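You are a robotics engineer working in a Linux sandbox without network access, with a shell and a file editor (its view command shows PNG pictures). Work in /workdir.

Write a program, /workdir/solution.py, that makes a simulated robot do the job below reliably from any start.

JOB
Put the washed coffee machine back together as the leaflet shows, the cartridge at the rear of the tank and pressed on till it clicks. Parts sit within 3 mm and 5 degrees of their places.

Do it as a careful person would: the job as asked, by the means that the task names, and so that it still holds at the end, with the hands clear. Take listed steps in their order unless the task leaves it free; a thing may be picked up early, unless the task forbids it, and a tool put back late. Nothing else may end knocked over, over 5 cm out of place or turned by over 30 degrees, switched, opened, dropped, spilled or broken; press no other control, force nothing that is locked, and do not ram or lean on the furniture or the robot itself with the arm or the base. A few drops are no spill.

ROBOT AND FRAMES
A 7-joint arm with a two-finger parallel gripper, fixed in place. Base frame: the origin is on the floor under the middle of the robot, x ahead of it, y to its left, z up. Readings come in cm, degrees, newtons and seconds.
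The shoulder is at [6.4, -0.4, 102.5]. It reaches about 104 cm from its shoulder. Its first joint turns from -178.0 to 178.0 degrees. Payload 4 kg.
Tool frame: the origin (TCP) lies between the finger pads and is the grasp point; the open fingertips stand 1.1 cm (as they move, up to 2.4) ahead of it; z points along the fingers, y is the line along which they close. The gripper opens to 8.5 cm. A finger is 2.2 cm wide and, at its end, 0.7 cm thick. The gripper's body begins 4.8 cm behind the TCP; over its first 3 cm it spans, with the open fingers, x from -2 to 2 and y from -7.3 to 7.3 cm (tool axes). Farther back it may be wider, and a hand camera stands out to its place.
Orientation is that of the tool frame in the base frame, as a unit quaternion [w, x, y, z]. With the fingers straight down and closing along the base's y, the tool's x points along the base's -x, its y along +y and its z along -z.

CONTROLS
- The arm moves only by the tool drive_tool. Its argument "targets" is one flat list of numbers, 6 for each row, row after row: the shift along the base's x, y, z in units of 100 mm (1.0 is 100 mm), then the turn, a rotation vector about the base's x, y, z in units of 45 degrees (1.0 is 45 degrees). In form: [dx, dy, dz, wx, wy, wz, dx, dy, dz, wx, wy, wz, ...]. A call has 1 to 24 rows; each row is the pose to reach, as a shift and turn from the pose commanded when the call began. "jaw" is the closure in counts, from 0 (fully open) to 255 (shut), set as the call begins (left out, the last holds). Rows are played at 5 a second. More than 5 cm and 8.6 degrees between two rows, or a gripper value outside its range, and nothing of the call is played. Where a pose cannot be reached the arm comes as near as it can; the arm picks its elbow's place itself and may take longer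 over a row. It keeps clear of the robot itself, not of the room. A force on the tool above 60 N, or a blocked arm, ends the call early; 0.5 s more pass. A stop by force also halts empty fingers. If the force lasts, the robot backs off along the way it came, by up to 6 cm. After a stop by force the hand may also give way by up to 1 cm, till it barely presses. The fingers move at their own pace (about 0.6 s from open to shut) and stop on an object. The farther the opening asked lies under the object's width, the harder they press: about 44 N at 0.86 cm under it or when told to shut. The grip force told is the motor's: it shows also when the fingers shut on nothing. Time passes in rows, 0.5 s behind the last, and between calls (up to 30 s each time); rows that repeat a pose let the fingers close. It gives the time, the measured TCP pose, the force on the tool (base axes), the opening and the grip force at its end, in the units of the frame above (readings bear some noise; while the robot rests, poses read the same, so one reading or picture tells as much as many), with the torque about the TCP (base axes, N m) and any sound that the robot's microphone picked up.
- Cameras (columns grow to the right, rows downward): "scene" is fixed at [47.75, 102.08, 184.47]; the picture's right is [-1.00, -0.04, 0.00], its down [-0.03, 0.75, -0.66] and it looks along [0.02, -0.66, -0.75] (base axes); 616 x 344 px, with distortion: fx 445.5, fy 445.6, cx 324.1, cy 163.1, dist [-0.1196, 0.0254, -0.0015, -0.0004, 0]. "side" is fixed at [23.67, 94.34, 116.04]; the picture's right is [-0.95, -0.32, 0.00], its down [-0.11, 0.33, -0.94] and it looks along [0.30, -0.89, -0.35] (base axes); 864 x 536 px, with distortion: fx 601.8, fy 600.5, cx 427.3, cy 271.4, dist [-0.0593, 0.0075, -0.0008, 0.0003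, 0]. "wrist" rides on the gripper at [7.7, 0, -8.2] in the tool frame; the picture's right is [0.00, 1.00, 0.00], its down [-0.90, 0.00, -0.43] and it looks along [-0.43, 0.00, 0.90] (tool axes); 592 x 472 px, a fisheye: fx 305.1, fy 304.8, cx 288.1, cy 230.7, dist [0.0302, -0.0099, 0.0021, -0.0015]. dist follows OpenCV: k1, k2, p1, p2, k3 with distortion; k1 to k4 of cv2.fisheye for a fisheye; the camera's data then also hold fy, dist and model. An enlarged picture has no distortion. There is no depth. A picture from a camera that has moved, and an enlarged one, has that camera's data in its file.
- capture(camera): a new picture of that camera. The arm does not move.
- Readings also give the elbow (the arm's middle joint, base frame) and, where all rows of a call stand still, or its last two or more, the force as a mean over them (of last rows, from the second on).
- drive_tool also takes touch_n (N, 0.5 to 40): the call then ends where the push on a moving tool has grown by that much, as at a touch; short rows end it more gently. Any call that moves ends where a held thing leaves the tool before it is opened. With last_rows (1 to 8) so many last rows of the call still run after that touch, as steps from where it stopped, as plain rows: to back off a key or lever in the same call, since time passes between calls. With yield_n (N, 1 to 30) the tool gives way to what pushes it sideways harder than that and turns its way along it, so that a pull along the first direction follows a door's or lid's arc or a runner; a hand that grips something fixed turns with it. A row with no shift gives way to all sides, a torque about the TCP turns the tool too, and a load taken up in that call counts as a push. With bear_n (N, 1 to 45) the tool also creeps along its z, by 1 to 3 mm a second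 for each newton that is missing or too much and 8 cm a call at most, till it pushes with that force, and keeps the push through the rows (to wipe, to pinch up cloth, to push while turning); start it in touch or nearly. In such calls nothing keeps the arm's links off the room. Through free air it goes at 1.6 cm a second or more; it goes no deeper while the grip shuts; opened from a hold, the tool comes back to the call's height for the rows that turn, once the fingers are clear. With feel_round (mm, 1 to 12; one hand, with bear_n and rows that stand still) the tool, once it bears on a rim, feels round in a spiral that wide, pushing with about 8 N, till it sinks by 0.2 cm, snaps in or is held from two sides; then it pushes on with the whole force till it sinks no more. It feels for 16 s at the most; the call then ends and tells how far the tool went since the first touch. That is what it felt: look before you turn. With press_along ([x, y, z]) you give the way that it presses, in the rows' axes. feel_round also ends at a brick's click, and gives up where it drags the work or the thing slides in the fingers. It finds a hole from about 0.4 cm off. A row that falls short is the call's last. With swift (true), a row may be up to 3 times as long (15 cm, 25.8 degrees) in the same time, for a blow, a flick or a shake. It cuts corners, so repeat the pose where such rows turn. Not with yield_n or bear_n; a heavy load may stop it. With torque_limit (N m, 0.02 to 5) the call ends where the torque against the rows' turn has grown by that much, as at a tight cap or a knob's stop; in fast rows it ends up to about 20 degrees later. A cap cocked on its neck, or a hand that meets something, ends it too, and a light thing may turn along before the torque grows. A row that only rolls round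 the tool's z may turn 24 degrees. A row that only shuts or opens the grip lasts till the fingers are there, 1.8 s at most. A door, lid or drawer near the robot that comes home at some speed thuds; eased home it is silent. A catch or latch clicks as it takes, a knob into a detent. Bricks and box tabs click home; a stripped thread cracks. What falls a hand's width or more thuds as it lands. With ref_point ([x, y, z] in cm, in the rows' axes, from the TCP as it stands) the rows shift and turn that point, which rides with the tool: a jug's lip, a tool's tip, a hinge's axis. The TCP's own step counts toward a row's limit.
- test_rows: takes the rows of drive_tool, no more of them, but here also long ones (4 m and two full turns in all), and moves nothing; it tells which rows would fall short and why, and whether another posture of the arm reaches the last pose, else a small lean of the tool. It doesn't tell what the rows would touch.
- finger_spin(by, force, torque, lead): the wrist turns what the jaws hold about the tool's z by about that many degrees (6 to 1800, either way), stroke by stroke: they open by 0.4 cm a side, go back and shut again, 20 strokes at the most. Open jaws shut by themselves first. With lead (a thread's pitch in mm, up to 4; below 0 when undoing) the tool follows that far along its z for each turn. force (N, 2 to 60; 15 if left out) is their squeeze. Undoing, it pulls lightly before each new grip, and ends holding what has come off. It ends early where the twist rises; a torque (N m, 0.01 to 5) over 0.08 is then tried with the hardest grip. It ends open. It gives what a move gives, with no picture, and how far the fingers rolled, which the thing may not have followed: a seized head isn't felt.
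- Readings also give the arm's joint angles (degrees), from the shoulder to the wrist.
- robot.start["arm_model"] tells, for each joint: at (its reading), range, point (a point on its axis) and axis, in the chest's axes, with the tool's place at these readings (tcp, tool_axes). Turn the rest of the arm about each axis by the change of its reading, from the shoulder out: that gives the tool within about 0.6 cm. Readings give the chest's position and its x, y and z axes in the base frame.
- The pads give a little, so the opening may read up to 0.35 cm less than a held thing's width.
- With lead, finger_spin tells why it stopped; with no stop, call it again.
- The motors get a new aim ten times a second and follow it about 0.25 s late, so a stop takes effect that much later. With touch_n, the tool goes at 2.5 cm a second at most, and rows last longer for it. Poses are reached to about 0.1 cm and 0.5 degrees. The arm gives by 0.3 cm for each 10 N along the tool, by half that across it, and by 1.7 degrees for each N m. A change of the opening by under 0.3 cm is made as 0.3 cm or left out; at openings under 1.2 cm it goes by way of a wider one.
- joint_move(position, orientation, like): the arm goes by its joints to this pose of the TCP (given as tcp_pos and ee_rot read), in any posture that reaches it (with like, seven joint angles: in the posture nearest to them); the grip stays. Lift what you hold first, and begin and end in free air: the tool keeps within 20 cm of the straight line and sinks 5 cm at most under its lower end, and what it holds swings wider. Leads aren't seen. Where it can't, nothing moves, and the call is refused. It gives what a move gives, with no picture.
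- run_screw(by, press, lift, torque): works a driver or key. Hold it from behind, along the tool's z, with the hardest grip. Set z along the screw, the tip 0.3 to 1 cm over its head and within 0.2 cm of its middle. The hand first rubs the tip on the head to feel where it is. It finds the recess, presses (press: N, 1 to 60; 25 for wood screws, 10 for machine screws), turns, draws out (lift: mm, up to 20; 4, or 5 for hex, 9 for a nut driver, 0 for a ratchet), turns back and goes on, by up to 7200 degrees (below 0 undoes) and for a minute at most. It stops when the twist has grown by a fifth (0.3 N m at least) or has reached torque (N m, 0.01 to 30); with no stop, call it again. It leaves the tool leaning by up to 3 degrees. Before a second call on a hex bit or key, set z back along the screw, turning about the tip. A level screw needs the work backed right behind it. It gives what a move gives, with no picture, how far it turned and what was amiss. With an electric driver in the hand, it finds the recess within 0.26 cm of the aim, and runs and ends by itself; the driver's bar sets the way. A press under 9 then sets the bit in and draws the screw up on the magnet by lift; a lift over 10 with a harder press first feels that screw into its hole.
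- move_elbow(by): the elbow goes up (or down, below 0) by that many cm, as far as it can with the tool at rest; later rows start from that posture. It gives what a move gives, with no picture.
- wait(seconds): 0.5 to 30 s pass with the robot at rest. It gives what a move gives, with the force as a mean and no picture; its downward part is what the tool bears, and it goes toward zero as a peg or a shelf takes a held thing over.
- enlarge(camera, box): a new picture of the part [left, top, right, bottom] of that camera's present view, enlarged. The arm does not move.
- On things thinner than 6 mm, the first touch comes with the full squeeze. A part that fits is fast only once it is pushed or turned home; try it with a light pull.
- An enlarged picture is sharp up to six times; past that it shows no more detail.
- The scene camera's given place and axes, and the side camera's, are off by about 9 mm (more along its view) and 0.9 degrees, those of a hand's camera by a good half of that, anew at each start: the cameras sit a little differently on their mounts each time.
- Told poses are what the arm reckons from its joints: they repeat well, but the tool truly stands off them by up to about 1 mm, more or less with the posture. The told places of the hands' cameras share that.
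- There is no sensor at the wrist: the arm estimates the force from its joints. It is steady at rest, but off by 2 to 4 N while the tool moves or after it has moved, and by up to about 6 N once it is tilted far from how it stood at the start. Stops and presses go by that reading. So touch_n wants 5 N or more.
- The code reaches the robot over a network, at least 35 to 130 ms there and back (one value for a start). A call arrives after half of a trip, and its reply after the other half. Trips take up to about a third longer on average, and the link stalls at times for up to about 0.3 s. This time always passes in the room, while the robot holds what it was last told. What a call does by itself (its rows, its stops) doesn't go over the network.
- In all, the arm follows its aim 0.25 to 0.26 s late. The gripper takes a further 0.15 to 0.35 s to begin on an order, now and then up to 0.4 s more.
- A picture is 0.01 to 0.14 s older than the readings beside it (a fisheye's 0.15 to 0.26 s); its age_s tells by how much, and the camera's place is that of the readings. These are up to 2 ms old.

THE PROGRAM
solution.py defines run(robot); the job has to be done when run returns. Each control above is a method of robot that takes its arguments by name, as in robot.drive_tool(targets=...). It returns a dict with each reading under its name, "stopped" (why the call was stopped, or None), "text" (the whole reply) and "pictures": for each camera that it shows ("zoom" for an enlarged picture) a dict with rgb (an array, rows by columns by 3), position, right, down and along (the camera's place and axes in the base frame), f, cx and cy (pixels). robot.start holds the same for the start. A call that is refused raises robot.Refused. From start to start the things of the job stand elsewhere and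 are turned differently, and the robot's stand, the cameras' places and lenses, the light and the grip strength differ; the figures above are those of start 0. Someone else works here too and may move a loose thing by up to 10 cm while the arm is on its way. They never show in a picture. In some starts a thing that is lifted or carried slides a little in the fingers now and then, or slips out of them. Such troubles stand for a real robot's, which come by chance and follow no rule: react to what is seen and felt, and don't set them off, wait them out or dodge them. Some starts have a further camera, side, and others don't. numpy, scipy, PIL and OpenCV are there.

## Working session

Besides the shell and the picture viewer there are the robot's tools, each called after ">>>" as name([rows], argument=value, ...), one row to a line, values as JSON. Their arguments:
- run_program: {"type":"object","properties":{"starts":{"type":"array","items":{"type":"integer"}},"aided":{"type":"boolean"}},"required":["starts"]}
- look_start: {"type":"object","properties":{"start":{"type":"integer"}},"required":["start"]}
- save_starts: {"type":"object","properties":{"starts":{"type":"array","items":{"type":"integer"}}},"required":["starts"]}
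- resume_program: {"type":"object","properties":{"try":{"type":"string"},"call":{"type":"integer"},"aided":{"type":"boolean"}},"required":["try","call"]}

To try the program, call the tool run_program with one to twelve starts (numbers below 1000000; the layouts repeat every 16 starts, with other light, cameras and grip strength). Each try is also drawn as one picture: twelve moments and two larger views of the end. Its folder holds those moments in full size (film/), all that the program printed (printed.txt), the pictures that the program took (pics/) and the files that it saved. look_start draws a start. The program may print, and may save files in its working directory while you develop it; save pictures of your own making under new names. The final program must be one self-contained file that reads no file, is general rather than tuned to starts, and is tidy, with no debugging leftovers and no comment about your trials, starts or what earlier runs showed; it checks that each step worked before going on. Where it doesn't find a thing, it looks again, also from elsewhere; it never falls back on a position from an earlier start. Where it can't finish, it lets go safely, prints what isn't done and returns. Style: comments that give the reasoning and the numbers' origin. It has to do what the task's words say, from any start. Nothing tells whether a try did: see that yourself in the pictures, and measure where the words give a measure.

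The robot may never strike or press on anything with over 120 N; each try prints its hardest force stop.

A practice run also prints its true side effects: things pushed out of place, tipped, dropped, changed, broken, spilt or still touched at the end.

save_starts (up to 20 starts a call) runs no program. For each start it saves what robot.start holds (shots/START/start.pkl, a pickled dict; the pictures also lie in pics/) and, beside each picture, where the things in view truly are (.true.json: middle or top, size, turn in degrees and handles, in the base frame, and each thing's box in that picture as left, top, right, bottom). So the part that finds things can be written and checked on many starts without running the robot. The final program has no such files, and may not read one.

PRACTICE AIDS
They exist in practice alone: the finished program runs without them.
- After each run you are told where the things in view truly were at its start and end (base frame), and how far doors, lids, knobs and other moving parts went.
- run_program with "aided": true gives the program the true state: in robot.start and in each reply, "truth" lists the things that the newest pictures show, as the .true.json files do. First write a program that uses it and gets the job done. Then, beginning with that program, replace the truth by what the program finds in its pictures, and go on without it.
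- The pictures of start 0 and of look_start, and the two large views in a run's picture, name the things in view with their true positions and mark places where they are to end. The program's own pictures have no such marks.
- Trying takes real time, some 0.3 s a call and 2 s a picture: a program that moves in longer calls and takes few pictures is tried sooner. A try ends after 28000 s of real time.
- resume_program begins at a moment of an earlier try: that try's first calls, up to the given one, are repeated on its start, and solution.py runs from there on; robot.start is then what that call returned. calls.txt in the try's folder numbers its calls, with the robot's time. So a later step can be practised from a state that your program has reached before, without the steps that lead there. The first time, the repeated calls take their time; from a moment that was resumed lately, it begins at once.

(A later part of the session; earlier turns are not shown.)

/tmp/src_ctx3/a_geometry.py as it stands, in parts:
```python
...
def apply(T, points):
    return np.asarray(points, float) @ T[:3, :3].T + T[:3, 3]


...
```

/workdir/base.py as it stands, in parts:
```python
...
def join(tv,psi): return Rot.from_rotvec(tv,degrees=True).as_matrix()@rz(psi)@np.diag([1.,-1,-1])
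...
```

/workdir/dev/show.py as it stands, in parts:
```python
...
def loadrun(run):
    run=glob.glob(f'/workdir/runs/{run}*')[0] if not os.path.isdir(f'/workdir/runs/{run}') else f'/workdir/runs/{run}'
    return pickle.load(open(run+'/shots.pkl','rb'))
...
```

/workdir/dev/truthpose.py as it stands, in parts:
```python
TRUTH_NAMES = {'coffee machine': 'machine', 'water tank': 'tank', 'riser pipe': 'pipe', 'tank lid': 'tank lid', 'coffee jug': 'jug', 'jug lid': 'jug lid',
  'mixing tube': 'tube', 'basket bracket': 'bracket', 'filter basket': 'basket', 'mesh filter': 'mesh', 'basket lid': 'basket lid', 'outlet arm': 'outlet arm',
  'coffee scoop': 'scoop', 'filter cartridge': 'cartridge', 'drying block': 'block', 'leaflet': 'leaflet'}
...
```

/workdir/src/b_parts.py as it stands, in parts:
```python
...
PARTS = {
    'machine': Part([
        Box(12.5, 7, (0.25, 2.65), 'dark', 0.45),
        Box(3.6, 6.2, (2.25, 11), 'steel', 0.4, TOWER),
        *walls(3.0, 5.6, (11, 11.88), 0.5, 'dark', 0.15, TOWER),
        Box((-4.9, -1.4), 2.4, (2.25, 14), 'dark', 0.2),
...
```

View /workdir/tmp/a.png

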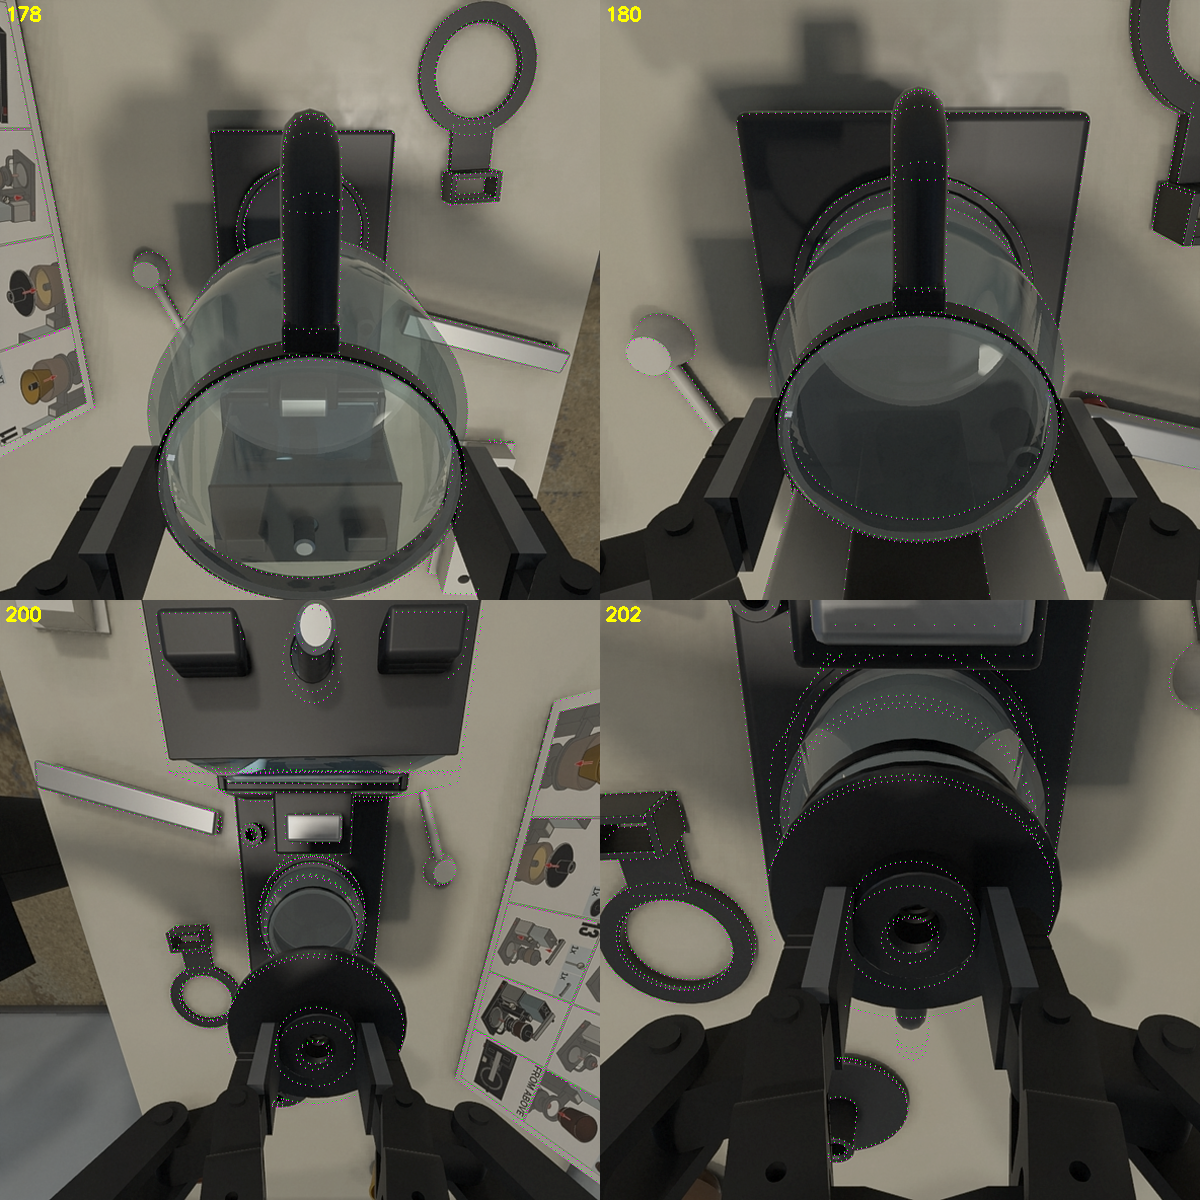

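```bash
cd /workdir/dev; cat > errs.py <<'EOF'
from show import *
d=loadrun(sys.argv[1])
for n in map(int,sys.argv[2:]):
    s=[s for s in d['shots'] if s['n']==n][0]; out=[]
    for k,t in s['things'].items():
        h=TRUTH_NAMES.get(k)
        if h in s['poses'] and (h in s['bases'] or h=='machine'): out.append(f"{h}{(apply(s['poses'][h],PARTS[h].model.middle)-t['centre']).round(2)}{'' if k in s['fresh'] else '?'}")
    print(n,' '.join(out))
EOF
python3 errs.py 012_start5 165 178 180 185 189 191 200 202; cd ..; ./lg 012_start5 183 192 '\] +\. ' | head -30
```

```text
[ 184 380.3] > inspect jug
[ 185 380.3] view 185
[ 185 380.3] fit jug sup 0.75 n 503 moved [-0. -0.13 0.06] [-0.52 0.03 -0.03]
[ 185 380.3] > settle jug
[ 185 380.3] fit jug sup 0.51 n 484 moved [ 0.02 -0.46 -0. ] [ 0. 0. -0.38]
[ 185 380.3] < settle None jug: d[ 0.12 -0.15 0.07] yaw 0.9 tilt 0.0/0 (0.0s)
[ 185 380.3] < inspect 0.750566914321723 jug: d[ 0.12 -0.15 0.07] yaw 0.9 tilt 0.0/0 (0.1s)
[ 185 380.3] < put jug: d[ 0.12 -0.15 0.07] yaw 0.9 tilt 0.0/0; machine: d[-0.1 0.15 0.17] yaw -0.0 tilt 0.0/0 (1.3s)
[ 185 380.3] > take jug lid
[ 185 380.3] > next_step
[ 185 380.3] < next_step t[0 c0.0] machine[0 c0.3] grips [0. 0. 1.4]a90w3.2/c0.7 (0.6s)
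[ 185 380.3] > travel
[ 189 387.6] view 189
[ 189 387.6] > refit jug lid
[ 189 387.6] fit jug lid sup 0.87 n 442 moved [ 0.04 -0. -0. ] [ 0. -0. 1.02]
[ 189 387.6] < refit 0.03671464390980275 jug lid: d[0.09 0.13 0.04] yaw 0.0 tilt 0.0/0 (0.1s)
[ 191 391.4] view 191
[ 191 391.4] > refit jug lid
[ 191 391.4] fit jug lid sup 0.84 n 553 moved [ 0. -0.01 -0. ] [ 0. -0. 0.49]
[ 191 391.4] < refit 0.009116803169881942 jug lid: d[0.1 0.12 0.04] yaw 0.0 tilt 0.0/0 (0.1s)Traceback (most recent call last):
  File "/workdir/dev/errs.py", line 4, in <module>
    s=[s for s in d['shots'] if s['n']==n][0]; out=[]
      ~~~~~~~~~~~~~~~~~~~~~~~~~~~~~~~~~~~~^^^
IndexError: list index out of range
```

```bash
cd /workdir/dev; python3 errs.py 012_start5 167 178 180 185 189 191 200 202; grep "fit machine\|fit tank lid\|fit pipe" ../runs/012_start5/log.txt | sed 's/  */ /g' | sed -n '14,48p'
```

```text
167 machine[-0.07  0.21  0.17] tank[0.06 0.24 0.04] pipe[0.07 0.2  0.04] tank lid[0.13 0.12 0.11] tube[0.1  0.18 0.09] cartridge[ 0.09  0.22 -0.06]
178 machine[-0.11  0.2   0.17] tank[0.09 0.22 0.04] pipe[0.1  0.18 0.04] tank lid[0.15 0.11 0.11] tube[0.1  0.18 0.09] cartridge[ 0.11  0.18 -0.06]
180 machine[-0.09  0.19  0.17] tank[0.09 0.21 0.04] pipe[0.1  0.17 0.04] tank lid[0.15 0.1  0.11] tube[0.1  0.18 0.09] cartridge[ 0.11  0.17 -0.06]
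185 machine[-0.1   0.15  0.17] tank[0.08 0.17 0.04] pipe[0.09 0.13 0.04] tank lid[0.15 0.05 0.11] jug[0.09 0.31 0.07] tube[0.1  0.18 0.09] cartridge[ 0.11  0.13 -0.06]
189 machine[-0.1   0.15  0.17] tank[0.08 0.17 0.04] pipe[0.09 0.13 0.04] tank lid[0.15 0.05 0.11] jug[ 0.12 -0.15  0.07] tube[0.1  0.18 0.09] cartridge[ 0.11  0.13 -0.06]
191 machine[-0.1   0.15  0.17] tank[0.08 0.17 0.04] pipe[0.09 0.13 0.04] tank lid[0.15 0.05 0.11] jug[ 0.12 -0.15  0.07] tube[0.1  0.18 0.09] cartridge[ 0.11  0.13 -0.06]
200 machine[-0.1   0.15  0.17] tank[0.08 0.17 0.04] pipe[0.09 0.13 0.04] tank lid[0.15 0.05 0.11] jug[ 0.12 -0.15  0.07] tube[0.1  0.18 0.09] cartridge[ 0.11  0.13 -0.06]
202 machine[-0.07  0.47  0.17] tank[0.13 0.49 0.04] pipe[0.14 0.45 0.04] tank lid[0.2  0.38 0.11] jug[0.14 0.17 0.07] tube[0.1  0.18 0.09] cartridge[ 0.16  0.45 -0.06]
[ 34 55.9] fit tank lid sup 0.61 n 60 moved [-0.57 0.28 0. ] [-0. 0. 8.94]
[ 34 55.9] fit tank lid sup 0.79 n 139 moved [-0.3 0.38 0. ] [-0. -0. 5.29]
[ 34 55.9] fit tank lid sup 0.31 n 120 moved [0.7 1.03 0. ] [-0. -0. 0.86]
[ 34 55.9] fit machine sup 0.80 n 5372 moved [ 0. -0. 0.01] [-0. 0. 0.19]
[ 34 55.9] fit tank lid sup 0.66 n 396 moved [-0.13 -0.04 0.01] [ 0. -0. 0.36]
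[ 51 117.5] > refit machine
[ 51 117.5] fit machine sup 0.82 n 265 moved [ 0.02 -0. -0. ] [ 0. -0. 0.25]
[ 53 120.3] > refit machine
[ 53 120.3] fit machine sup 0.89 n 415 moved [ 0.02 -0.04 0. ] [-0. 0. -0.07]
[ 55 121.7] > refit machine
[ 55 121.7] fit machine sup 0.89 n 413 moved [ 0.02 -0.01 -0. ] [-0. 0. 0.04]
[ 66 145.1] > refit machine
[ 66 145.1] fit machine sup 0.84 n 265 moved [-0.07 0.03 -0. ] [-0. 0. -0.27]
[ 100 220.6] > refit machine
[ 100 220.6] fit machine sup 0.84 n 531 moved [-0.04 -0.02 0. ] [-0. 0. 0.28]
[ 102 222.1] > refit machine
[ 102 222.1] fit machine sup 0.86 n 586 moved [0.05 0.03 0. ] [-0. 0. -0.09]
[ 118 254.7] > refit machine
[ 118 254.7] fit machine sup 0.77 n 94 moved [-0.05 -0.12 0. ] [ 0. -0. -0.1]
[ 120 259.0] > refit pipe
[ 120 259.0] fit pipe sup 0.83 n 93 moved [-0. 0.04 0. ] [-0.17 0.01 0.01]
[ 122 262.1] > refit pipe
[ 122 262.1] fit pipe sup 0.84 n 98 moved [-0.01 -0. -0. ] [ 0.1 -0.01 0.43]
[ 126 268.9] fit pipe sup 0.68 n 127 moved [ 0.04 -0.02 0.03] [ 0.08 -0.18 0.01]
[ 126 268.9] fit pipe sup 0.81 n 126 moved [ 0.07 -0.04 0.03] [0.22 0.32 0.03]
[ 129 273.8] > refit machine
[ 129 273.8] fit machine sup 0.72 n 628 moved [ 0.06 0.05 -0. ] [-0. -0. 0.27]
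[ 131 275.4] fit pipe sup 0.83 n 128 moved [ 0.04 0.01 -0.01] [-0.11 -0.02 0.01]
[ 131 275.4] fit pipe sup 0.84 n 128 moved [ 0.05 0. -0.03] [-0.09 0.03 0.05]
[ 131 275.4] > refit machine
[ 131 275.4] fit machine sup 0.70 n 761 moved [-0.03 0.05 -0. ] [-0. -0. -0.01]
[ 133 276.8] fit pipe sup 0.83 n 124 moved [0.04 0. 0. ] [ 0.1 -0.02 0.01]
[ 133 276.8] fit pipe sup 0.84 n 125 moved [ 0.05 -0. -0.01] [0.14 0.06 0.02]
[ 133 276.8] > refit machine
[ 133 276.8] fit machine sup 0.55 n 784 moved [ 0.06 -0.01 -0. ] [ 0. 0. -0.31]
```

```bash
cd /workdir && wc -l src/*.py && ls runs 2>/dev/null | tail; ls
```

```text
   243 src/a_geometry.py
   225 src/b_parts.py
   389 src/c_vision.py
   199 src/d_arm.py
   133 src/e_scene.py
   199 src/f_plan.py
   334 src/g_look.py
   229 src/h_job.py
  1951 total
010_start3
010_start5
010_start6
010_start7
010_start8
010_start9
011_start2
011_start5
012_start2
012_start5
base.py
build.py
dev
dump.py
dv
explore1.py
explore2.py
explore3.py
explore4.py
explore5.py
lg
mont.py
pics
runs
shots
solution.py
src
start0
tmp
```

```bash
cd /workdir && cat src/a_geometry.py src/b_parts.py
```

```text
import functools
import itertools

import numpy as np
import cv2
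from scipy.ndimage import gaussian_filter1d
from scipy.spatial import ConvexHull
from scipy.spatial.transform import Rotation, Slerp

# ----------------------------------------------------------------------------------------
# Poses: 4 x 4 matrices, lengths in cm, angles in degrees.
# ----------------------------------------------------------------------------------------
X, Y, Z = np.eye(3)


def unit(v):
    v = np.asarray(v, float)
    return v / np.maximum(np.linalg.norm(v, axis=-1, keepdims=True), 1e-12)


def wrap(angle):
    return (angle + 180.0) % 360.0 - 180.0


def shift(*v):
    T = np.eye(4)
    T[:3, 3] = v[0] if len(v) == 1 else v
    return T


def turn(axis, angle):
    """Rotation about a unit axis through the origin (Rodrigues' formula)."""
    x, y, z = axis
    K = np.array([[0, -z, y], [z, 0, -x], [-y, x, 0]], float)
    a = np.radians(angle)
    T = np.eye(4)
    T[:3, :3] += np.sin(a) * K + (1 - np.cos(a)) * K @ K
    return T


def twist(v):
    """The pose given by a shift (first three numbers) and a rotation vector (last three)."""
    angle = np.linalg.norm(v[3:])
    T = turn(np.asarray(v[3:]) / angle, angle) if angle > 1e-12 else np.eye(4)
    T[:3, 3] = v[:3]
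    return T


def rotvec(T):
    return Rotation.from_matrix(T[:3, :3]).as_rotvec(degrees=True)


def frame(origin, x, y, z):
    T = shift(origin)
    T[:3, :3] = Rotation.from_matrix(np.column_stack([x, y, z])).as_matrix()
    return T


def inv(T):
    out = np.eye(4)
    out[:3, :3] = T[:3, :3].T
    out[:3, 3] = -T[:3, :3].T @ T[:3, 3]
    return out


def apply(T, points):
    return np.asarray(points, float) @ T[:3, :3].T + T[:3, 3]


def heading(v):
    return np.degrees(np.arctan2(v[1], v[0]))


def angle_between(a, b):
    return np.degrees(np.arccos(np.clip(np.sum(unit(a) * unit(b), -1), -1, 1)))


# ----------------------------------------------------------------------------------------
# Solids. Each has a mesh (to predict its edges in a picture) and a distance function (to
# keep the hand off it).
# ----------------------------------------------------------------------------------------
class Box:
    """A box between the given x, y and z bounds, with edges rounded by `radius`."""

    def __init__(self, x, y, z, colour=None, radius=0.0, place=np.eye(4)):
        bounds = np.array([(-b, b) if np.isscalar(b) else b for b in (x, y, z)], float)
        self.place = place @ shift(bounds.mean(1))
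        self.half = np.abs(bounds[:, 1] - bounds[:, 0]) / 2
        self.colour, self.radius = colour, radius

    def mesh(self):
        signs = np.array([(i, j, k) for i in (-1, 1) for j in (-1, 1) for k in (-1, 1)])
        # Three steps to a quarter circle follow a rounded edge within 3 % of its radius.
        c, s = np.cos(np.pi / 6), 0.5
        ball = np.array([(1, 0, 0), (0, 1, 0), (0, 0, 1), (c, s, 0), (s, c, 0), (c, 0, s), (s, 0, c),
                         (0, c, s), (0, s, c), unit([1, 1, 1])] if self.radius else [(0, 0, 0)], float)
        corners = self.half - self.radius + self.radius * ball
        points = (signs[:, None] * corners).reshape(-1, 3)
        faces = ConvexHull(points).simplices
        a, b, c = points[faces.T]
        inward = np.sum(np.cross(b - a, c - a) * a, 1) < 0
        faces[inward] = faces[inward, ::-1]
        return apply(self.place, points), faces

    def distance(self, points):
        q = np.abs(apply(inv(self.place), points)) - self.half + self.radius
        return np.linalg.norm(np.maximum(q, 0), axis=-1) + np.minimum(q.max(-1), 0) - self.radius


class Lathe:
    """A turned shape: a closed outline of (radius, height) pairs, counter-clockwise."""

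    def __init__(self, outline, colour=None, place=np.eye(4)):
        self.outline, self.colour, self.place = np.array(outline, float), colour, place

    def mesh(self, n=32):
        a = np.arange(n) * 2 * np.pi / n
        r, z = self.outline.T[:, :, None]
        points = np.stack([r * np.cos(a), r * np.sin(a), z + 0 * a], -1).reshape(-1, 3)
        index = np.arange(len(points)).reshape(-1, n)
        index = np.where(r == 0, index[:, :1], index)
        p, q = index, np.roll(index, -1, 1)
        s, t = np.roll(p, -1, 0), np.roll(q, -1, 0)
        faces = np.concatenate([np.stack([p, q, t], -1), np.stack([p, t, s], -1)]).reshape(-1, 3)
        return apply(self.place, points), faces[np.all(faces != np.roll(faces, 1, 1), 1)]

    def distance(self, points):
        local = apply(inv(self.place), points)
        r, z = np.hypot(local[..., 0], local[..., 1]), local[..., 2]
        nearest, inside = np.full(r.shape, np.inf), np.zeros(r.shape, bool)
        for (r0, z0), (r1, z1) in zip(self.outline, np.roll(self.outline, -1, 0)):
            if r0 == r1 == 0:
                continue
            dr, dz = r1 - r0, z1 - z0
            u = np.clip(((r - r0) * dr + (z - z0) * dz) / (dr * dr + dz * dz), 0, 1)
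            nearest = np.minimum(nearest, np.hypot(r - r0 - u * dr, z - z0 - u * dz))
            if dz:
                inside ^= ((z0 > z) != (z1 > z)) & (r < r0 + (z - z0) * dr / dz)
        return np.where(inside, -nearest, nearest)


def rod(radius, z0, z1, colour=None, bevel=0.0, place=np.eye(4)):
    side = [(radius - bevel, z0), (radius, z0 + bevel), (radius, z1 - bevel), (radius - bevel, z1)]
    return Lathe([(0, z0)] + (side if bevel else side[1:3]) + [(0, z1)], colour, place)


def ring(inner, outer, z0, z1, colour=None, place=np.eye(4)):
    return Lathe([(inner, z0), (outer, z0), (outer, z1), (inner, z1)], colour, place)


def along(a, b):
    """A frame at a whose z points to b, for two points with the same y."""
    d = np.subtract(b, a)
    return shift(a) @ turn(Y, np.degrees(np.arctan2(d[0], d[2])))


def walls(x, y, z, thickness, colour=None, radius=0.0, place=np.eye(4)):
    """Four walls round a rectangle of the inner half widths x and y."""
    return ([Box(x + thickness, (s * y, s * (y + thickness)), z, colour, radius, place) for s in (-1, 1)]
            + [Box((s * x, s * (x + thickness)), y + radius, z, colour, radius, place) for s in (-1, 1)])


class Model:
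    """A thing made of solids. `hull`, if given, stands for it in the distance function."""

    def __init__(self, solids, hull=None):
        self.hull = hull or solids
        points, faces, colours, count = [], [], [], 0
        for solid in solids:
            p, f = solid.mesh()
            points.append(p)
            faces.append(f + count)
            colours += [solid.colour] * len(f)
            count += len(p)
        self.points, self.faces = np.concatenate(points), np.concatenate(faces)
        self.colours = np.array(colours)
        a, b, c = self.points[self.faces.T]
        self.normals = unit(np.cross(b - a, c - a))
        self.areas = np.linalg.norm(np.cross(b - a, c - a), axis=1) / 2
        outer = self.points if hull is None else np.concatenate([solid.mesh()[0] for solid in hull])
        low, high = outer.min(0), outer.max(0)
        self.middle, self.half = (low + high) / 2, (high - low) / 2
        self.reach = np.linalg.norm(self.points - self.middle, axis=1).max()
        # Every edge of a closed mesh occurs twice, so sorting pairs up its two faces.
        pairs = np.sort(np.stack([self.faces, np.roll(self.faces, -1, 1)], -1).reshape(-1, 2), 1)
        order = np.lexsort(pairs.T)
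        edges, sides = pairs[order[::2]], (order // 3).reshape(-1, 2)
        bend = np.sum(self.normals[sides[:, 0]] * self.normals[sides[:, 1]], 1)
        self.edges, self.sides = edges[bend < 0.9999], sides[bend < 0.9999]
        self.sharp = bend[bend < 0.9999] < np.cos(np.radians(40))

    def distance(self, points):
        return np.min([solid.distance(points) for solid in self.hull], 0)

    def surface(self, count):
        """Points spread evenly over the surface, and the faces they lie on."""
        face = np.searchsorted(np.cumsum(self.areas), (np.arange(count) + 0.5) / count * self.areas.sum())
        # Multiples of two irrational numbers fill a triangle more evenly than random ones.
        u = np.arange(count)[:, None] * [0.7548777, 0.5698403] % 1
        u = np.where(u.sum(1, keepdims=True) > 1, 1 - u, u)
        a, b, c = self.points[self.faces[face].T]
        return a + u[:, :1] * (b - a) + u[:, 1:] * (c - a), face

    def facing(self, eye):
        return np.sum(self.normals * (eye - self.points[self.faces[:, 0]]), 1) > 0

    def hides(self, eye, points, slack=0.03):
        """Which points lie behind this thing by more than the slack, seen from the eye."""
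        rays = points - eye
        length = np.linalg.norm(rays, axis=1)
        u = np.clip(rays @ (self.middle - eye) / length ** 2, 0, 1)
        near = np.linalg.norm(eye + u[:, None] * rays - self.middle, axis=1) < self.reach
        out = np.zeros(len(points), bool)
        if near.any():
            # Written in a triangle's three corner rays, a ray that passes through it has three
            # positive weights, and their sum is its length in units of the way to the triangle.
            corners = self.points[self.faces[self.facing(eye)]] - eye
            corners = corners[np.abs(np.linalg.det(corners)) > 1e-9]
            inverse = np.linalg.inv(corners).transpose(2, 1, 0).astype(np.float32)
            w = [rays[near].astype(np.float32) @ m for m in inverse]
            out[near] = np.any((w[0] > 0) & (w[1] > 0) & (w[2] > 0)
                               & (w[0] + w[1] + w[2] > 1 + slack / length[near, None]), 1)
        return out

    def contour(self, eye, spacing):
        """Points on the outlines and sharp edges seen from the eye. With each come the edge's
        direction, the way across it that leads off its visible face, and that face."""
        front = self.facing(eye)[self.sides]
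        drawn = np.flatnonzero((front[:, 0] != front[:, 1]) | (self.sharp & front.all(1)))
        a, b = self.points[self.edges[drawn].T]
        # Edges are measured as the eye sees them, so those seen end-on get few points.
        length = np.linalg.norm(np.cross(b - a, unit((a + b) / 2 - eye)), axis=1)
        ends = np.cumsum(length)
        s = np.arange(spacing / 2, ends[-1], spacing)
        k = np.searchsorted(ends, s)
        u = 1 - (ends[k] - s) / length[k]
        points, tangent, edge = a[k] + u[:, None] * (b - a)[k], unit(b - a)[k], drawn[k]
        face = self.sides[edge, np.where(front[edge, 0], 0, 1)]
        out = unit(np.cross(tangent, points - eye))
        out *= np.sign(np.sum(out * (points - self.points[self.faces[face]].mean(1)), 1))[:, None]
        seen = ~self.hides(eye, points + 0.01 * out)
        return dict(points=points[seen], tangent=tangent[seen], out=out[seen], face=face[seen],
                    outline=~front[edge[seen]].all(1), edge=edge[seen], u=u[seen])
from a_geometry import *


# ----------------------------------------------------------------------------------------
# The parts. All sizes were measured by laying these shapes over close-up pictures, to about
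# half a millimetre. A part's z runs up from its underside as it sits in the machine. The
# machine's x runs from its tower to its hot plate; its front, with the switch, faces -y.
# ----------------------------------------------------------------------------------------
class Site:
    """A place to grip: the point between the pads, the line along which they close and the
    width there. `cost` is what it is worse by than the part's best site."""

    def __init__(self, point, across, width, cost=0.0):
        self.point, self.across, self.width, self.cost = np.array(point, float), unit(across), width, cost


class Part:
    """A model with what is needed to find, hold and fit it.

    downs:   roughly the directions (own axes) on which it can rest, the usual one first
    steady:  on how many of those it may be set down
    turns:   in how many turns about its z it is the same; 0 for a round part
    seat:    its place in the machine's frame
    carrier: the thing that it has to fit closely there
    depth:   how far it has to come straight down onto its seat
    fall:    how much of that it may slide by itself, if the hand has no room to go along
    play:    how far it may stand off the middle of its seat
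    mark:    for a part whose ends look much alike, the colour that tells them apart
    """

    def __init__(self, solids, hull=None, downs=(-Z,), steady=1, turns=1, seat=(0, 0, 0), carrier='machine',
                 depth=0.0, fall=0.0, play=0.1, mark=None, sites=()):
        self.model, self.turns, self.play, self.mark, self.sites = Model(solids, hull), turns, play, mark, sites
        self.seat, self.carrier, self.depth, self.fall, self.steady = shift(seat), carrier, depth, fall, steady
        self.rests = [self.rest(unit(down)) for down in downs]

    def rest(self, down):
        """Its pose on the face of its convex hull that is nearest to `down`, centred on the origin."""
        normals = ConvexHull(self.model.points).equations[:, :3]
        down = normals[np.argmax(normals @ down)]
        axis = np.cross(down, -Z)
        pose = turn(unit(axis) if np.linalg.norm(axis) > 1e-6 else X, angle_between(down, -Z))
        points = apply(pose, self.model.points)
        middle = (points.min(0) + points.max(0)) / 2
        return shift(-middle[0], -middle[1], -points[:, 2].min()) @ pose

    def likenesses(self):
        """The turns about its z that leave it the same; every 15 degrees for a round part."""
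        return np.array([turn(Z, a) for a in np.linspace(0, 360, self.turns or 24, endpoint=False)])


def radial(angle):
    return turn(Z, angle)[:3, 0]


TOWER, POST, PLATE = shift(-8.5, 0, 0), shift(-3, 0, 0), shift(5, 0, 0)
SCOOP_SOCKET = shift(-2.2, -5.2, 0)
BOWL = shift(0, 0, 7.7) @ turn(X, 90)
JUG_HANDLE = [(4.2, 0, 7.3), (6.6, 0, 7.31), (7.6, 0, 6.6), (7.69, 0, 5.5), (7.41, 0, 2.0)]
# The holes of the drying block. The tube's, once it is free, takes the scoop's handle with room to spare.
BLOCK_HOLES = {'pipe': shift(-7, 0, 0.4), 'tube': shift(0, 0, 0.4), 'scoop': shift(0, 0, 0.4)}
BLOCK_DEPTH = 2.8
# The leaflet is an A3 sheet that leans back, printed with five by three frames.
SHEET = shift(0, -7.5, 0.45) @ turn(X, 60)

PARTS = {
    'machine': Part([
        Box(12.5, 7, (0.25, 2.65), 'dark', 0.45),
        Box(3.6, 6.2, (2.25, 11), 'steel', 0.4, TOWER),
        *walls(3.0, 5.6, (11, 11.88), 0.5, 'dark', 0.15, TOWER),
        Box((-4.9, -1.4), 2.4, (2.25, 14), 'dark', 0.2),
        Box(0.7, 1.5, (13.6, 17), 'steel', 0.2, POST),
        ring(4.75, 5.3, 2.65, 3.1, 'dark', PLATE),
        Lathe([(0.46, 2.65), (0.9, 2.65), (0.9, 5.55), (0.55, 5.55), (0.46, 5.46)], 'dark', SCOOP_SOCKET),
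        Box((-10, -7.8), (-7.4, -6.9), (0.7, 1.7), 'red', 0.1)]),
    'block': Part([
        Box(9.5, 3, (0, 0.42), 'white'), Box(9.5, 2, (0.3, 3.2), 'white')], turns=2),
    'leaflet': Part(
        [Box((x - 4, x + 4), (y + 0.05, y + 8.67), (-0.1, 0), 'paper', 0, SHEET)
         for x in np.arange(-2, 3) * 8.1 for y in 0.75 + np.arange(3) * 8.72]
        + [Box(21, (0, 29.7), (-0.4, -0.05), 'paper', 0, SHEET)],
        hull=[Box(21, (-0.5, 29.7), (-1, 0.5), place=SHEET), Box(21, (0, 11), (0, 13))], downs=()),

    'tank': Part(
        [*walls(2.65, 5.25, (0, 10), 0.25, 'teal', 0.12), Box(2.7, 5.3, (0.01, 0.35), 'teal'),
         Lathe([(0.65, 0.35), (1.05, 0.35), (1.05, 2.5), (0.8, 2.5), (0.65, 2.35)], 'dark'),
         rod(0.6, 0.35, 1.2, 'white', 0.12, shift(0, 3.2, 0))],
        downs=(-Z, X, -X, Y, -Y, Z), seat=(-8.5, 0, 11), depth=0.9, play=0.03, mark='white',
        sites=[Site((0, 0, 9.2), X, 5.8)]
        + [Site((0, y, z), X, 5.8, 1.0) for y in (-3.5, 3.5) for z in (9.2, 5, 1.5)]
        + [Site((0, y, 9.2), Y, 0.25, 2.5) for y in (-5.375, 5.375)]
        + [Site((x, 0, 9.2), X, 0.25, 2.5) for x in (-2.775, 2.775)]),
    'cartridge': Part(
        [rod(1.3, 0, 5.17, 'white', 0.19), rod(0.65, 5.0, 8.7, 'blue', 0.1)],
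        downs=(X, -Z), steady=2, turns=0, seat=(-8.5, 3.2, 11.35), carrier='tank', depth=9.7,
        sites=[Site((0, 0, 8.1), Y, 1.3), Site((0, 0, 6.8), Y, 1.3, 0.5),
               Site((0, 0, 4.2), Y, 2.6), Site((0, 0, 2.8), Y, 2.6)]),
    'pipe': Part(
        [rod(0.6, 0, 11.7, 'steel', 0.15)],
        downs=(X,), turns=0, seat=(-8.5, 0, 11.35), carrier='tank', depth=9.7,
        sites=[Site((0, 0, 11), Y, 1.2), Site((0, 0, 8.5), Y, 1.2, 0.5), Site((0, 0, 6), Y, 1.2, 0.5)]),
    'tank lid': Part(
        [Box(2.9, 5.5, (0.55, 0.83), 'dark'), Box(2.52, 5.13, (0, 0.55), 'dark'),
         ring(0.73, 1.0, 0.55, 0.831, 'dark')]
        + [Box(0.58, (s * 2.23, s * 4.58), (0.6, 2.44), 'dark', 0.16) for s in (-1, 1)],
        downs=(-Z, Z, (0.57, 0, 0.82)), turns=2, seat=(-8.5, 0, 20.45), carrier='tank', depth=2.7,
        sites=[Site((0, 3.4, 2.0), X, 1.16), Site((0, 3.4, 2.0), Y, 2.35, 1.0),
               Site((0, 3.5, 0.69), X, 5.8, 3.0)]),
    'jug': Part(
        [Lathe([(0, 0), (4.6, 0), (4.6, 5.16), (3.7, 7.15), (0, 7.15)], 'glass'),
         ring(3.63, 3.73, 7.19, 7.96, 'dark'), Box((3.7, 4.28), 0.58, (6.84, 7.87), 'dark')]
        + [rod(0.58, 0, np.linalg.norm(np.subtract(b, a)), 'dark', 0, along(a, b))
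           for a, b in zip(JUG_HANDLE, JUG_HANDLE[1:])],
        downs=(-Z, Z, (0.52, 0.85, 0), (0.52, -0.85, 0)), seat=(5, 0, 2.65), depth=1.0,
        sites=[Site((0, 0, 7.65), radial(a), 7.46, abs(a - 90) / 100) for a in range(30, 151, 15)]
        + [Site((6.9, 0, 6.9), Y, 1.16, 3.0), Site((7.6, 0, 4), Y, 1.16, 3.0)]),
    'jug lid': Part(
        [Lathe([(0.56, 0), (3.09, 0), (3.09, 0.75), (3.8, 0.75), (3.8, 1.1), (1.6, 1.1), (1.6, 2.2),
                (0.72, 2.2), (0.56, 2.04)], 'dark')],
        downs=(-Z, Z, (0.45, 0, 0.89)), turns=0, seat=(5, 0, 9.9), depth=0.8,
        sites=[Site((0, 0, 1.9), Y, 3.2), Site((0, 0, 0.92), Y, 7.6, 3.0), Site((3.0, 0, 0.55), Z, 1.1, 3.0)]),
    'tube': Part(
        [rod(0.49, 0, 7.56, 'red', 0.1),
         Lathe([(0.39, 7.56), (1.1, 7.56), (1.1, 8.5), (0.7, 8.5), (0.39, 8.23)], 'red')],
        downs=((1, 0, -0.08), Z), turns=0, seat=(5, 0, 4.55), carrier='jug lid', depth=7.6, fall=1.0,
        sites=[Site((0, 0, 8.3), Y, 2.2), Site((0, 0, 5.2), Y, 0.98, 0.5)]),
    'bracket': Part(
        [*walls(0.74, 1.55, (0, 2.78), 0.37, 'dark'), Box((1.1, 4.5), 1.57, (0, 0.79), 'dark'),
         Lathe([(3.11, 0), (4.3, 0), (4.3, 0.79), (3.23, 0.79), (3.11, 0.67)], 'dark', shift(8, 0, 0))],
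        downs=(-Z, (0.18, 0, 1), (-0.3, 1, 0), (-0.3, -1, 0)), seat=(-3, 0, 14), depth=3.0,
        sites=[Site((0, 0, 2.1), Y, 3.84), Site((0, 0, 2.1), X, 2.22, 0.5), Site((2.6, 0, 0.55), Y, 3.14, 1.5)]
        + [Site((8, 0, 0.55) + 3.7 * radial(a), radial(a), 1.3, 3.0) for a in range(-135, 136, 45)]
        + [Site((8, 0, 0.4) + 3.7 * radial(a), Z, 0.79, 3.0) for a in (-90, 0, 90)]),
    'basket': Part(
        [Lathe([(0, 0), (2.79, 0), (3.02, 1.42), (3.73, 1.42), (4.51, 6), (4.21, 6), (3.46, 1.7),
                (2.7, 1.7), (2.7, 0.41), (0, 0.41)], 'brown')],
        downs=(-Z, Z, (1, 0, -0.17)), turns=0, seat=(5, 0, 13.4), carrier='bracket', depth=1.5,
        # Flat pads on the curved wall stand 0.15 cm wider than it is thick.
        sites=[Site((4.2, 0, 5.5), (0.986, 0, -0.168), 0.45), Site((0, 0, 0.8), Y, 5.85, 2.0)]),
    'mesh': Part(
        [Lathe([(0, 0), (2.2, 0), (3.54, 4.31), (3.7, 4.31), (3.7, 4.61), (3.45, 4.61), (2.1, 0.22),
                (0, 0.22)], 'gold'),
         rod(0.29, 0.2, 3.1, 'dark'), rod(0.7, 3.02, 4.72, 'dark', 0.1)],
        downs=(-Z, Z, (1, 0, -0.35)), turns=0, seat=(5, 0, 13.8), carrier='basket', depth=5.7,
        sites=[Site((0, 0, 4.3), Y, 1.4), Site((0, 0, 4.46), Y, 7.4, 2.0),
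               Site((3.35, 0, 4.2), (0.955, 0, -0.297), 0.5, 3.0)]),
    'basket lid': Part(
        [Lathe([(0.7, 0), (3.9, 0), (3.9, 0.59), (4.6, 0.59), (4.6, 0.8), (1.18, 0.88), (1.18, 3.7),
                (0.83, 3.7), (0.7, 3.57)], 'dark')],
        downs=(-Z, (0.64, 0, 0.77), Z), turns=0, seat=(5, 0, 18.8), depth=0.7,
        sites=[Site((0, 0, 3.1), Y, 2.36), Site((3.6, 0, 0.4), Z, 0.8, 3.0)]),
    # The scoop stands on the tip of its handle with the bowl open to the front.
    'scoop': Part(
        [rod(0.4, 0, 6.56, 'white', 0.1), Lathe([(0, -0.9), (1.1, -0.9), (1.6, 0.9), (0, 0.9)], 'white', BOWL)],
        downs=(-Y, Y, (1, 0.28, -0.16), (-1, 0.28, -0.16)), steady=2, seat=(-2.2, -5.2, 2.65), depth=3.0, fall=2.0,
        sites=[Site((0, 0, 8.75), Y, 1.8)]
        + [Site((0, 0, z), across, 0.8, 0.5 + (z < 3)) for z in (1.0, 2.0, 3.0, 3.8, 4.6) for across in (X, Y)]),
    'outlet arm': Part(
        [Box((-1.03, 14.56), 1.0, (1.18, 2.4), 'steel', 0.25), ring(0.65, 1.07, 0, 1.18, 'dark'),
         Lathe([(0, 0), (0.52, 0), (0.52, 0.57), (1.06, 0.57), (1.06, 1.18), (0, 1.18)], 'red', shift(13.5, 0, 0))],
        downs=(-Z, Z, Y, -Y), seat=(-8.5, 0, 21.9), carrier='pipe', depth=1.3, mark='red',
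        sites=[Site((x, 0, 2.0), Y, 2.0, abs(x - 6.75) / 6) for x in (2.5, 6.75, 11)]
        + [Site((6.75, 0, 1.79), Z, 1.22, 1.0)]),
}
PARTS['leaflet'].rests = [np.eye(4)]

# The leaflet's steps. Its last picture shows both the scoop and the outlet arm.
ORDER = ['tank', 'cartridge', 'pipe', 'tank lid', 'jug', 'jug lid', 'tube', 'bracket', 'basket', 'mesh',
         'basket lid', 'scoop', 'outlet arm']

# The table's top is 120 x 70 cm. Its frame lies in the middle of the top, y away from the robot.
TABLE_HALF = np.array([60.0, 35.0])
TABLE_HEIGHT = 74.0
TABLE_TOP = Model([Box(*TABLE_HALF, (-0.01, 0))])


# ----------------------------------------------------------------------------------------
# The hand, in the tool's frame: the gripper's linkage, its body, the camera and the wrist.
# ----------------------------------------------------------------------------------------
FULL_OPENING = 8.5


def fingertip(opening):
    """How far the fingertips stand ahead of the TCP: they swing on links of 5.75 cm."""
    return np.sqrt(5.75 ** 2 - (opening / 2 - 0.57) ** 2) - 3.3


def hand_solids(opening):
    half, tip, share = opening / 2, fingertip(opening), opening / FULL_OPENING
    knuckle, heel = (half + 0.75, tip - 4.45), (half + 2.55, tip - 5.1)
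    elbow = (5.55 + 0.9 * share, -6.4 - 2.4 * share)

    def link(a, b, length, width, thickness):
        place = shift(0, *np.add(a, b) / 2) @ turn(X, np.degrees(np.arctan2(a[0] - b[0], b[1] - a[1])))
        return Box(width, thickness, length / 2 + thickness, place=place)

    finger = [Box(1.1, (half, half + 0.7), (tip - 3.75, tip)),
              Box(1.1, (half + 0.4, half + 1.3), (tip - 4.2, tip - 0.65)),
              link(knuckle, heel, 1.9, 1.5, 0.65), link((1.32, -7.75), knuckle, 5.75, 1.95, 0.65),
              link(heel, elbow, 4.6, 1.5, 0.8), link(elbow, (3.06, -8.35), 3.2, 1.5, 0.9)]
    other = [Box(*box.half, place=turn(Z, 180) @ box.place) for box in finger]
    return finger + other + [Box(2.0, 2.2, (-8.9, -4.9)), Box((-5.3, -3), 1.6, (-12, -8)),
                             Box((3, 9.8), 1.3, (-11.6, -8.2)), Box((3, 7.7), 4.6, (-16.2, -13.6))]


@functools.lru_cache(maxsize=None)
def finger_model(opening):
    """The fingers, which hide things from the wrist camera."""
    return Model(hand_solids(opening)[:12])


@functools.lru_cache(maxsize=None)
def hand_balls(opening):
    """Balls (x, y, z, radius) that fill the hand and the wrist, for quick tests against things."""
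    half, tip = opening / 2, fingertip(opening)
    # Balls leave corners out, so those of the fingertips are added as points.
    balls = [(x, s * y, tip, 0) for x in (-1.1, 1.1) for y in (half + 0.1, half + 0.7) for s in (-1, 1)]
    for box in hand_solids(opening):
        radius = box.half.min()
        spans = [np.linspace(-h, h, 1 + int(np.ceil(h / radius - 1e-6))) for h in box.half - radius]
        centres = apply(box.place, np.stack(np.meshgrid(*spans), -1).reshape(-1, 3))
        # The larger bodies are known less exactly than the fingers and get some room to spare.
        balls += [(*centre, radius + 0.3 * (radius > 1)) for centre in centres]
    balls += [(0, 0, -11.2, 4.3)] + [(0, 0, z, 4.8) for z in np.arange(-14.5, -33, -4)]
    return np.array(balls)
```

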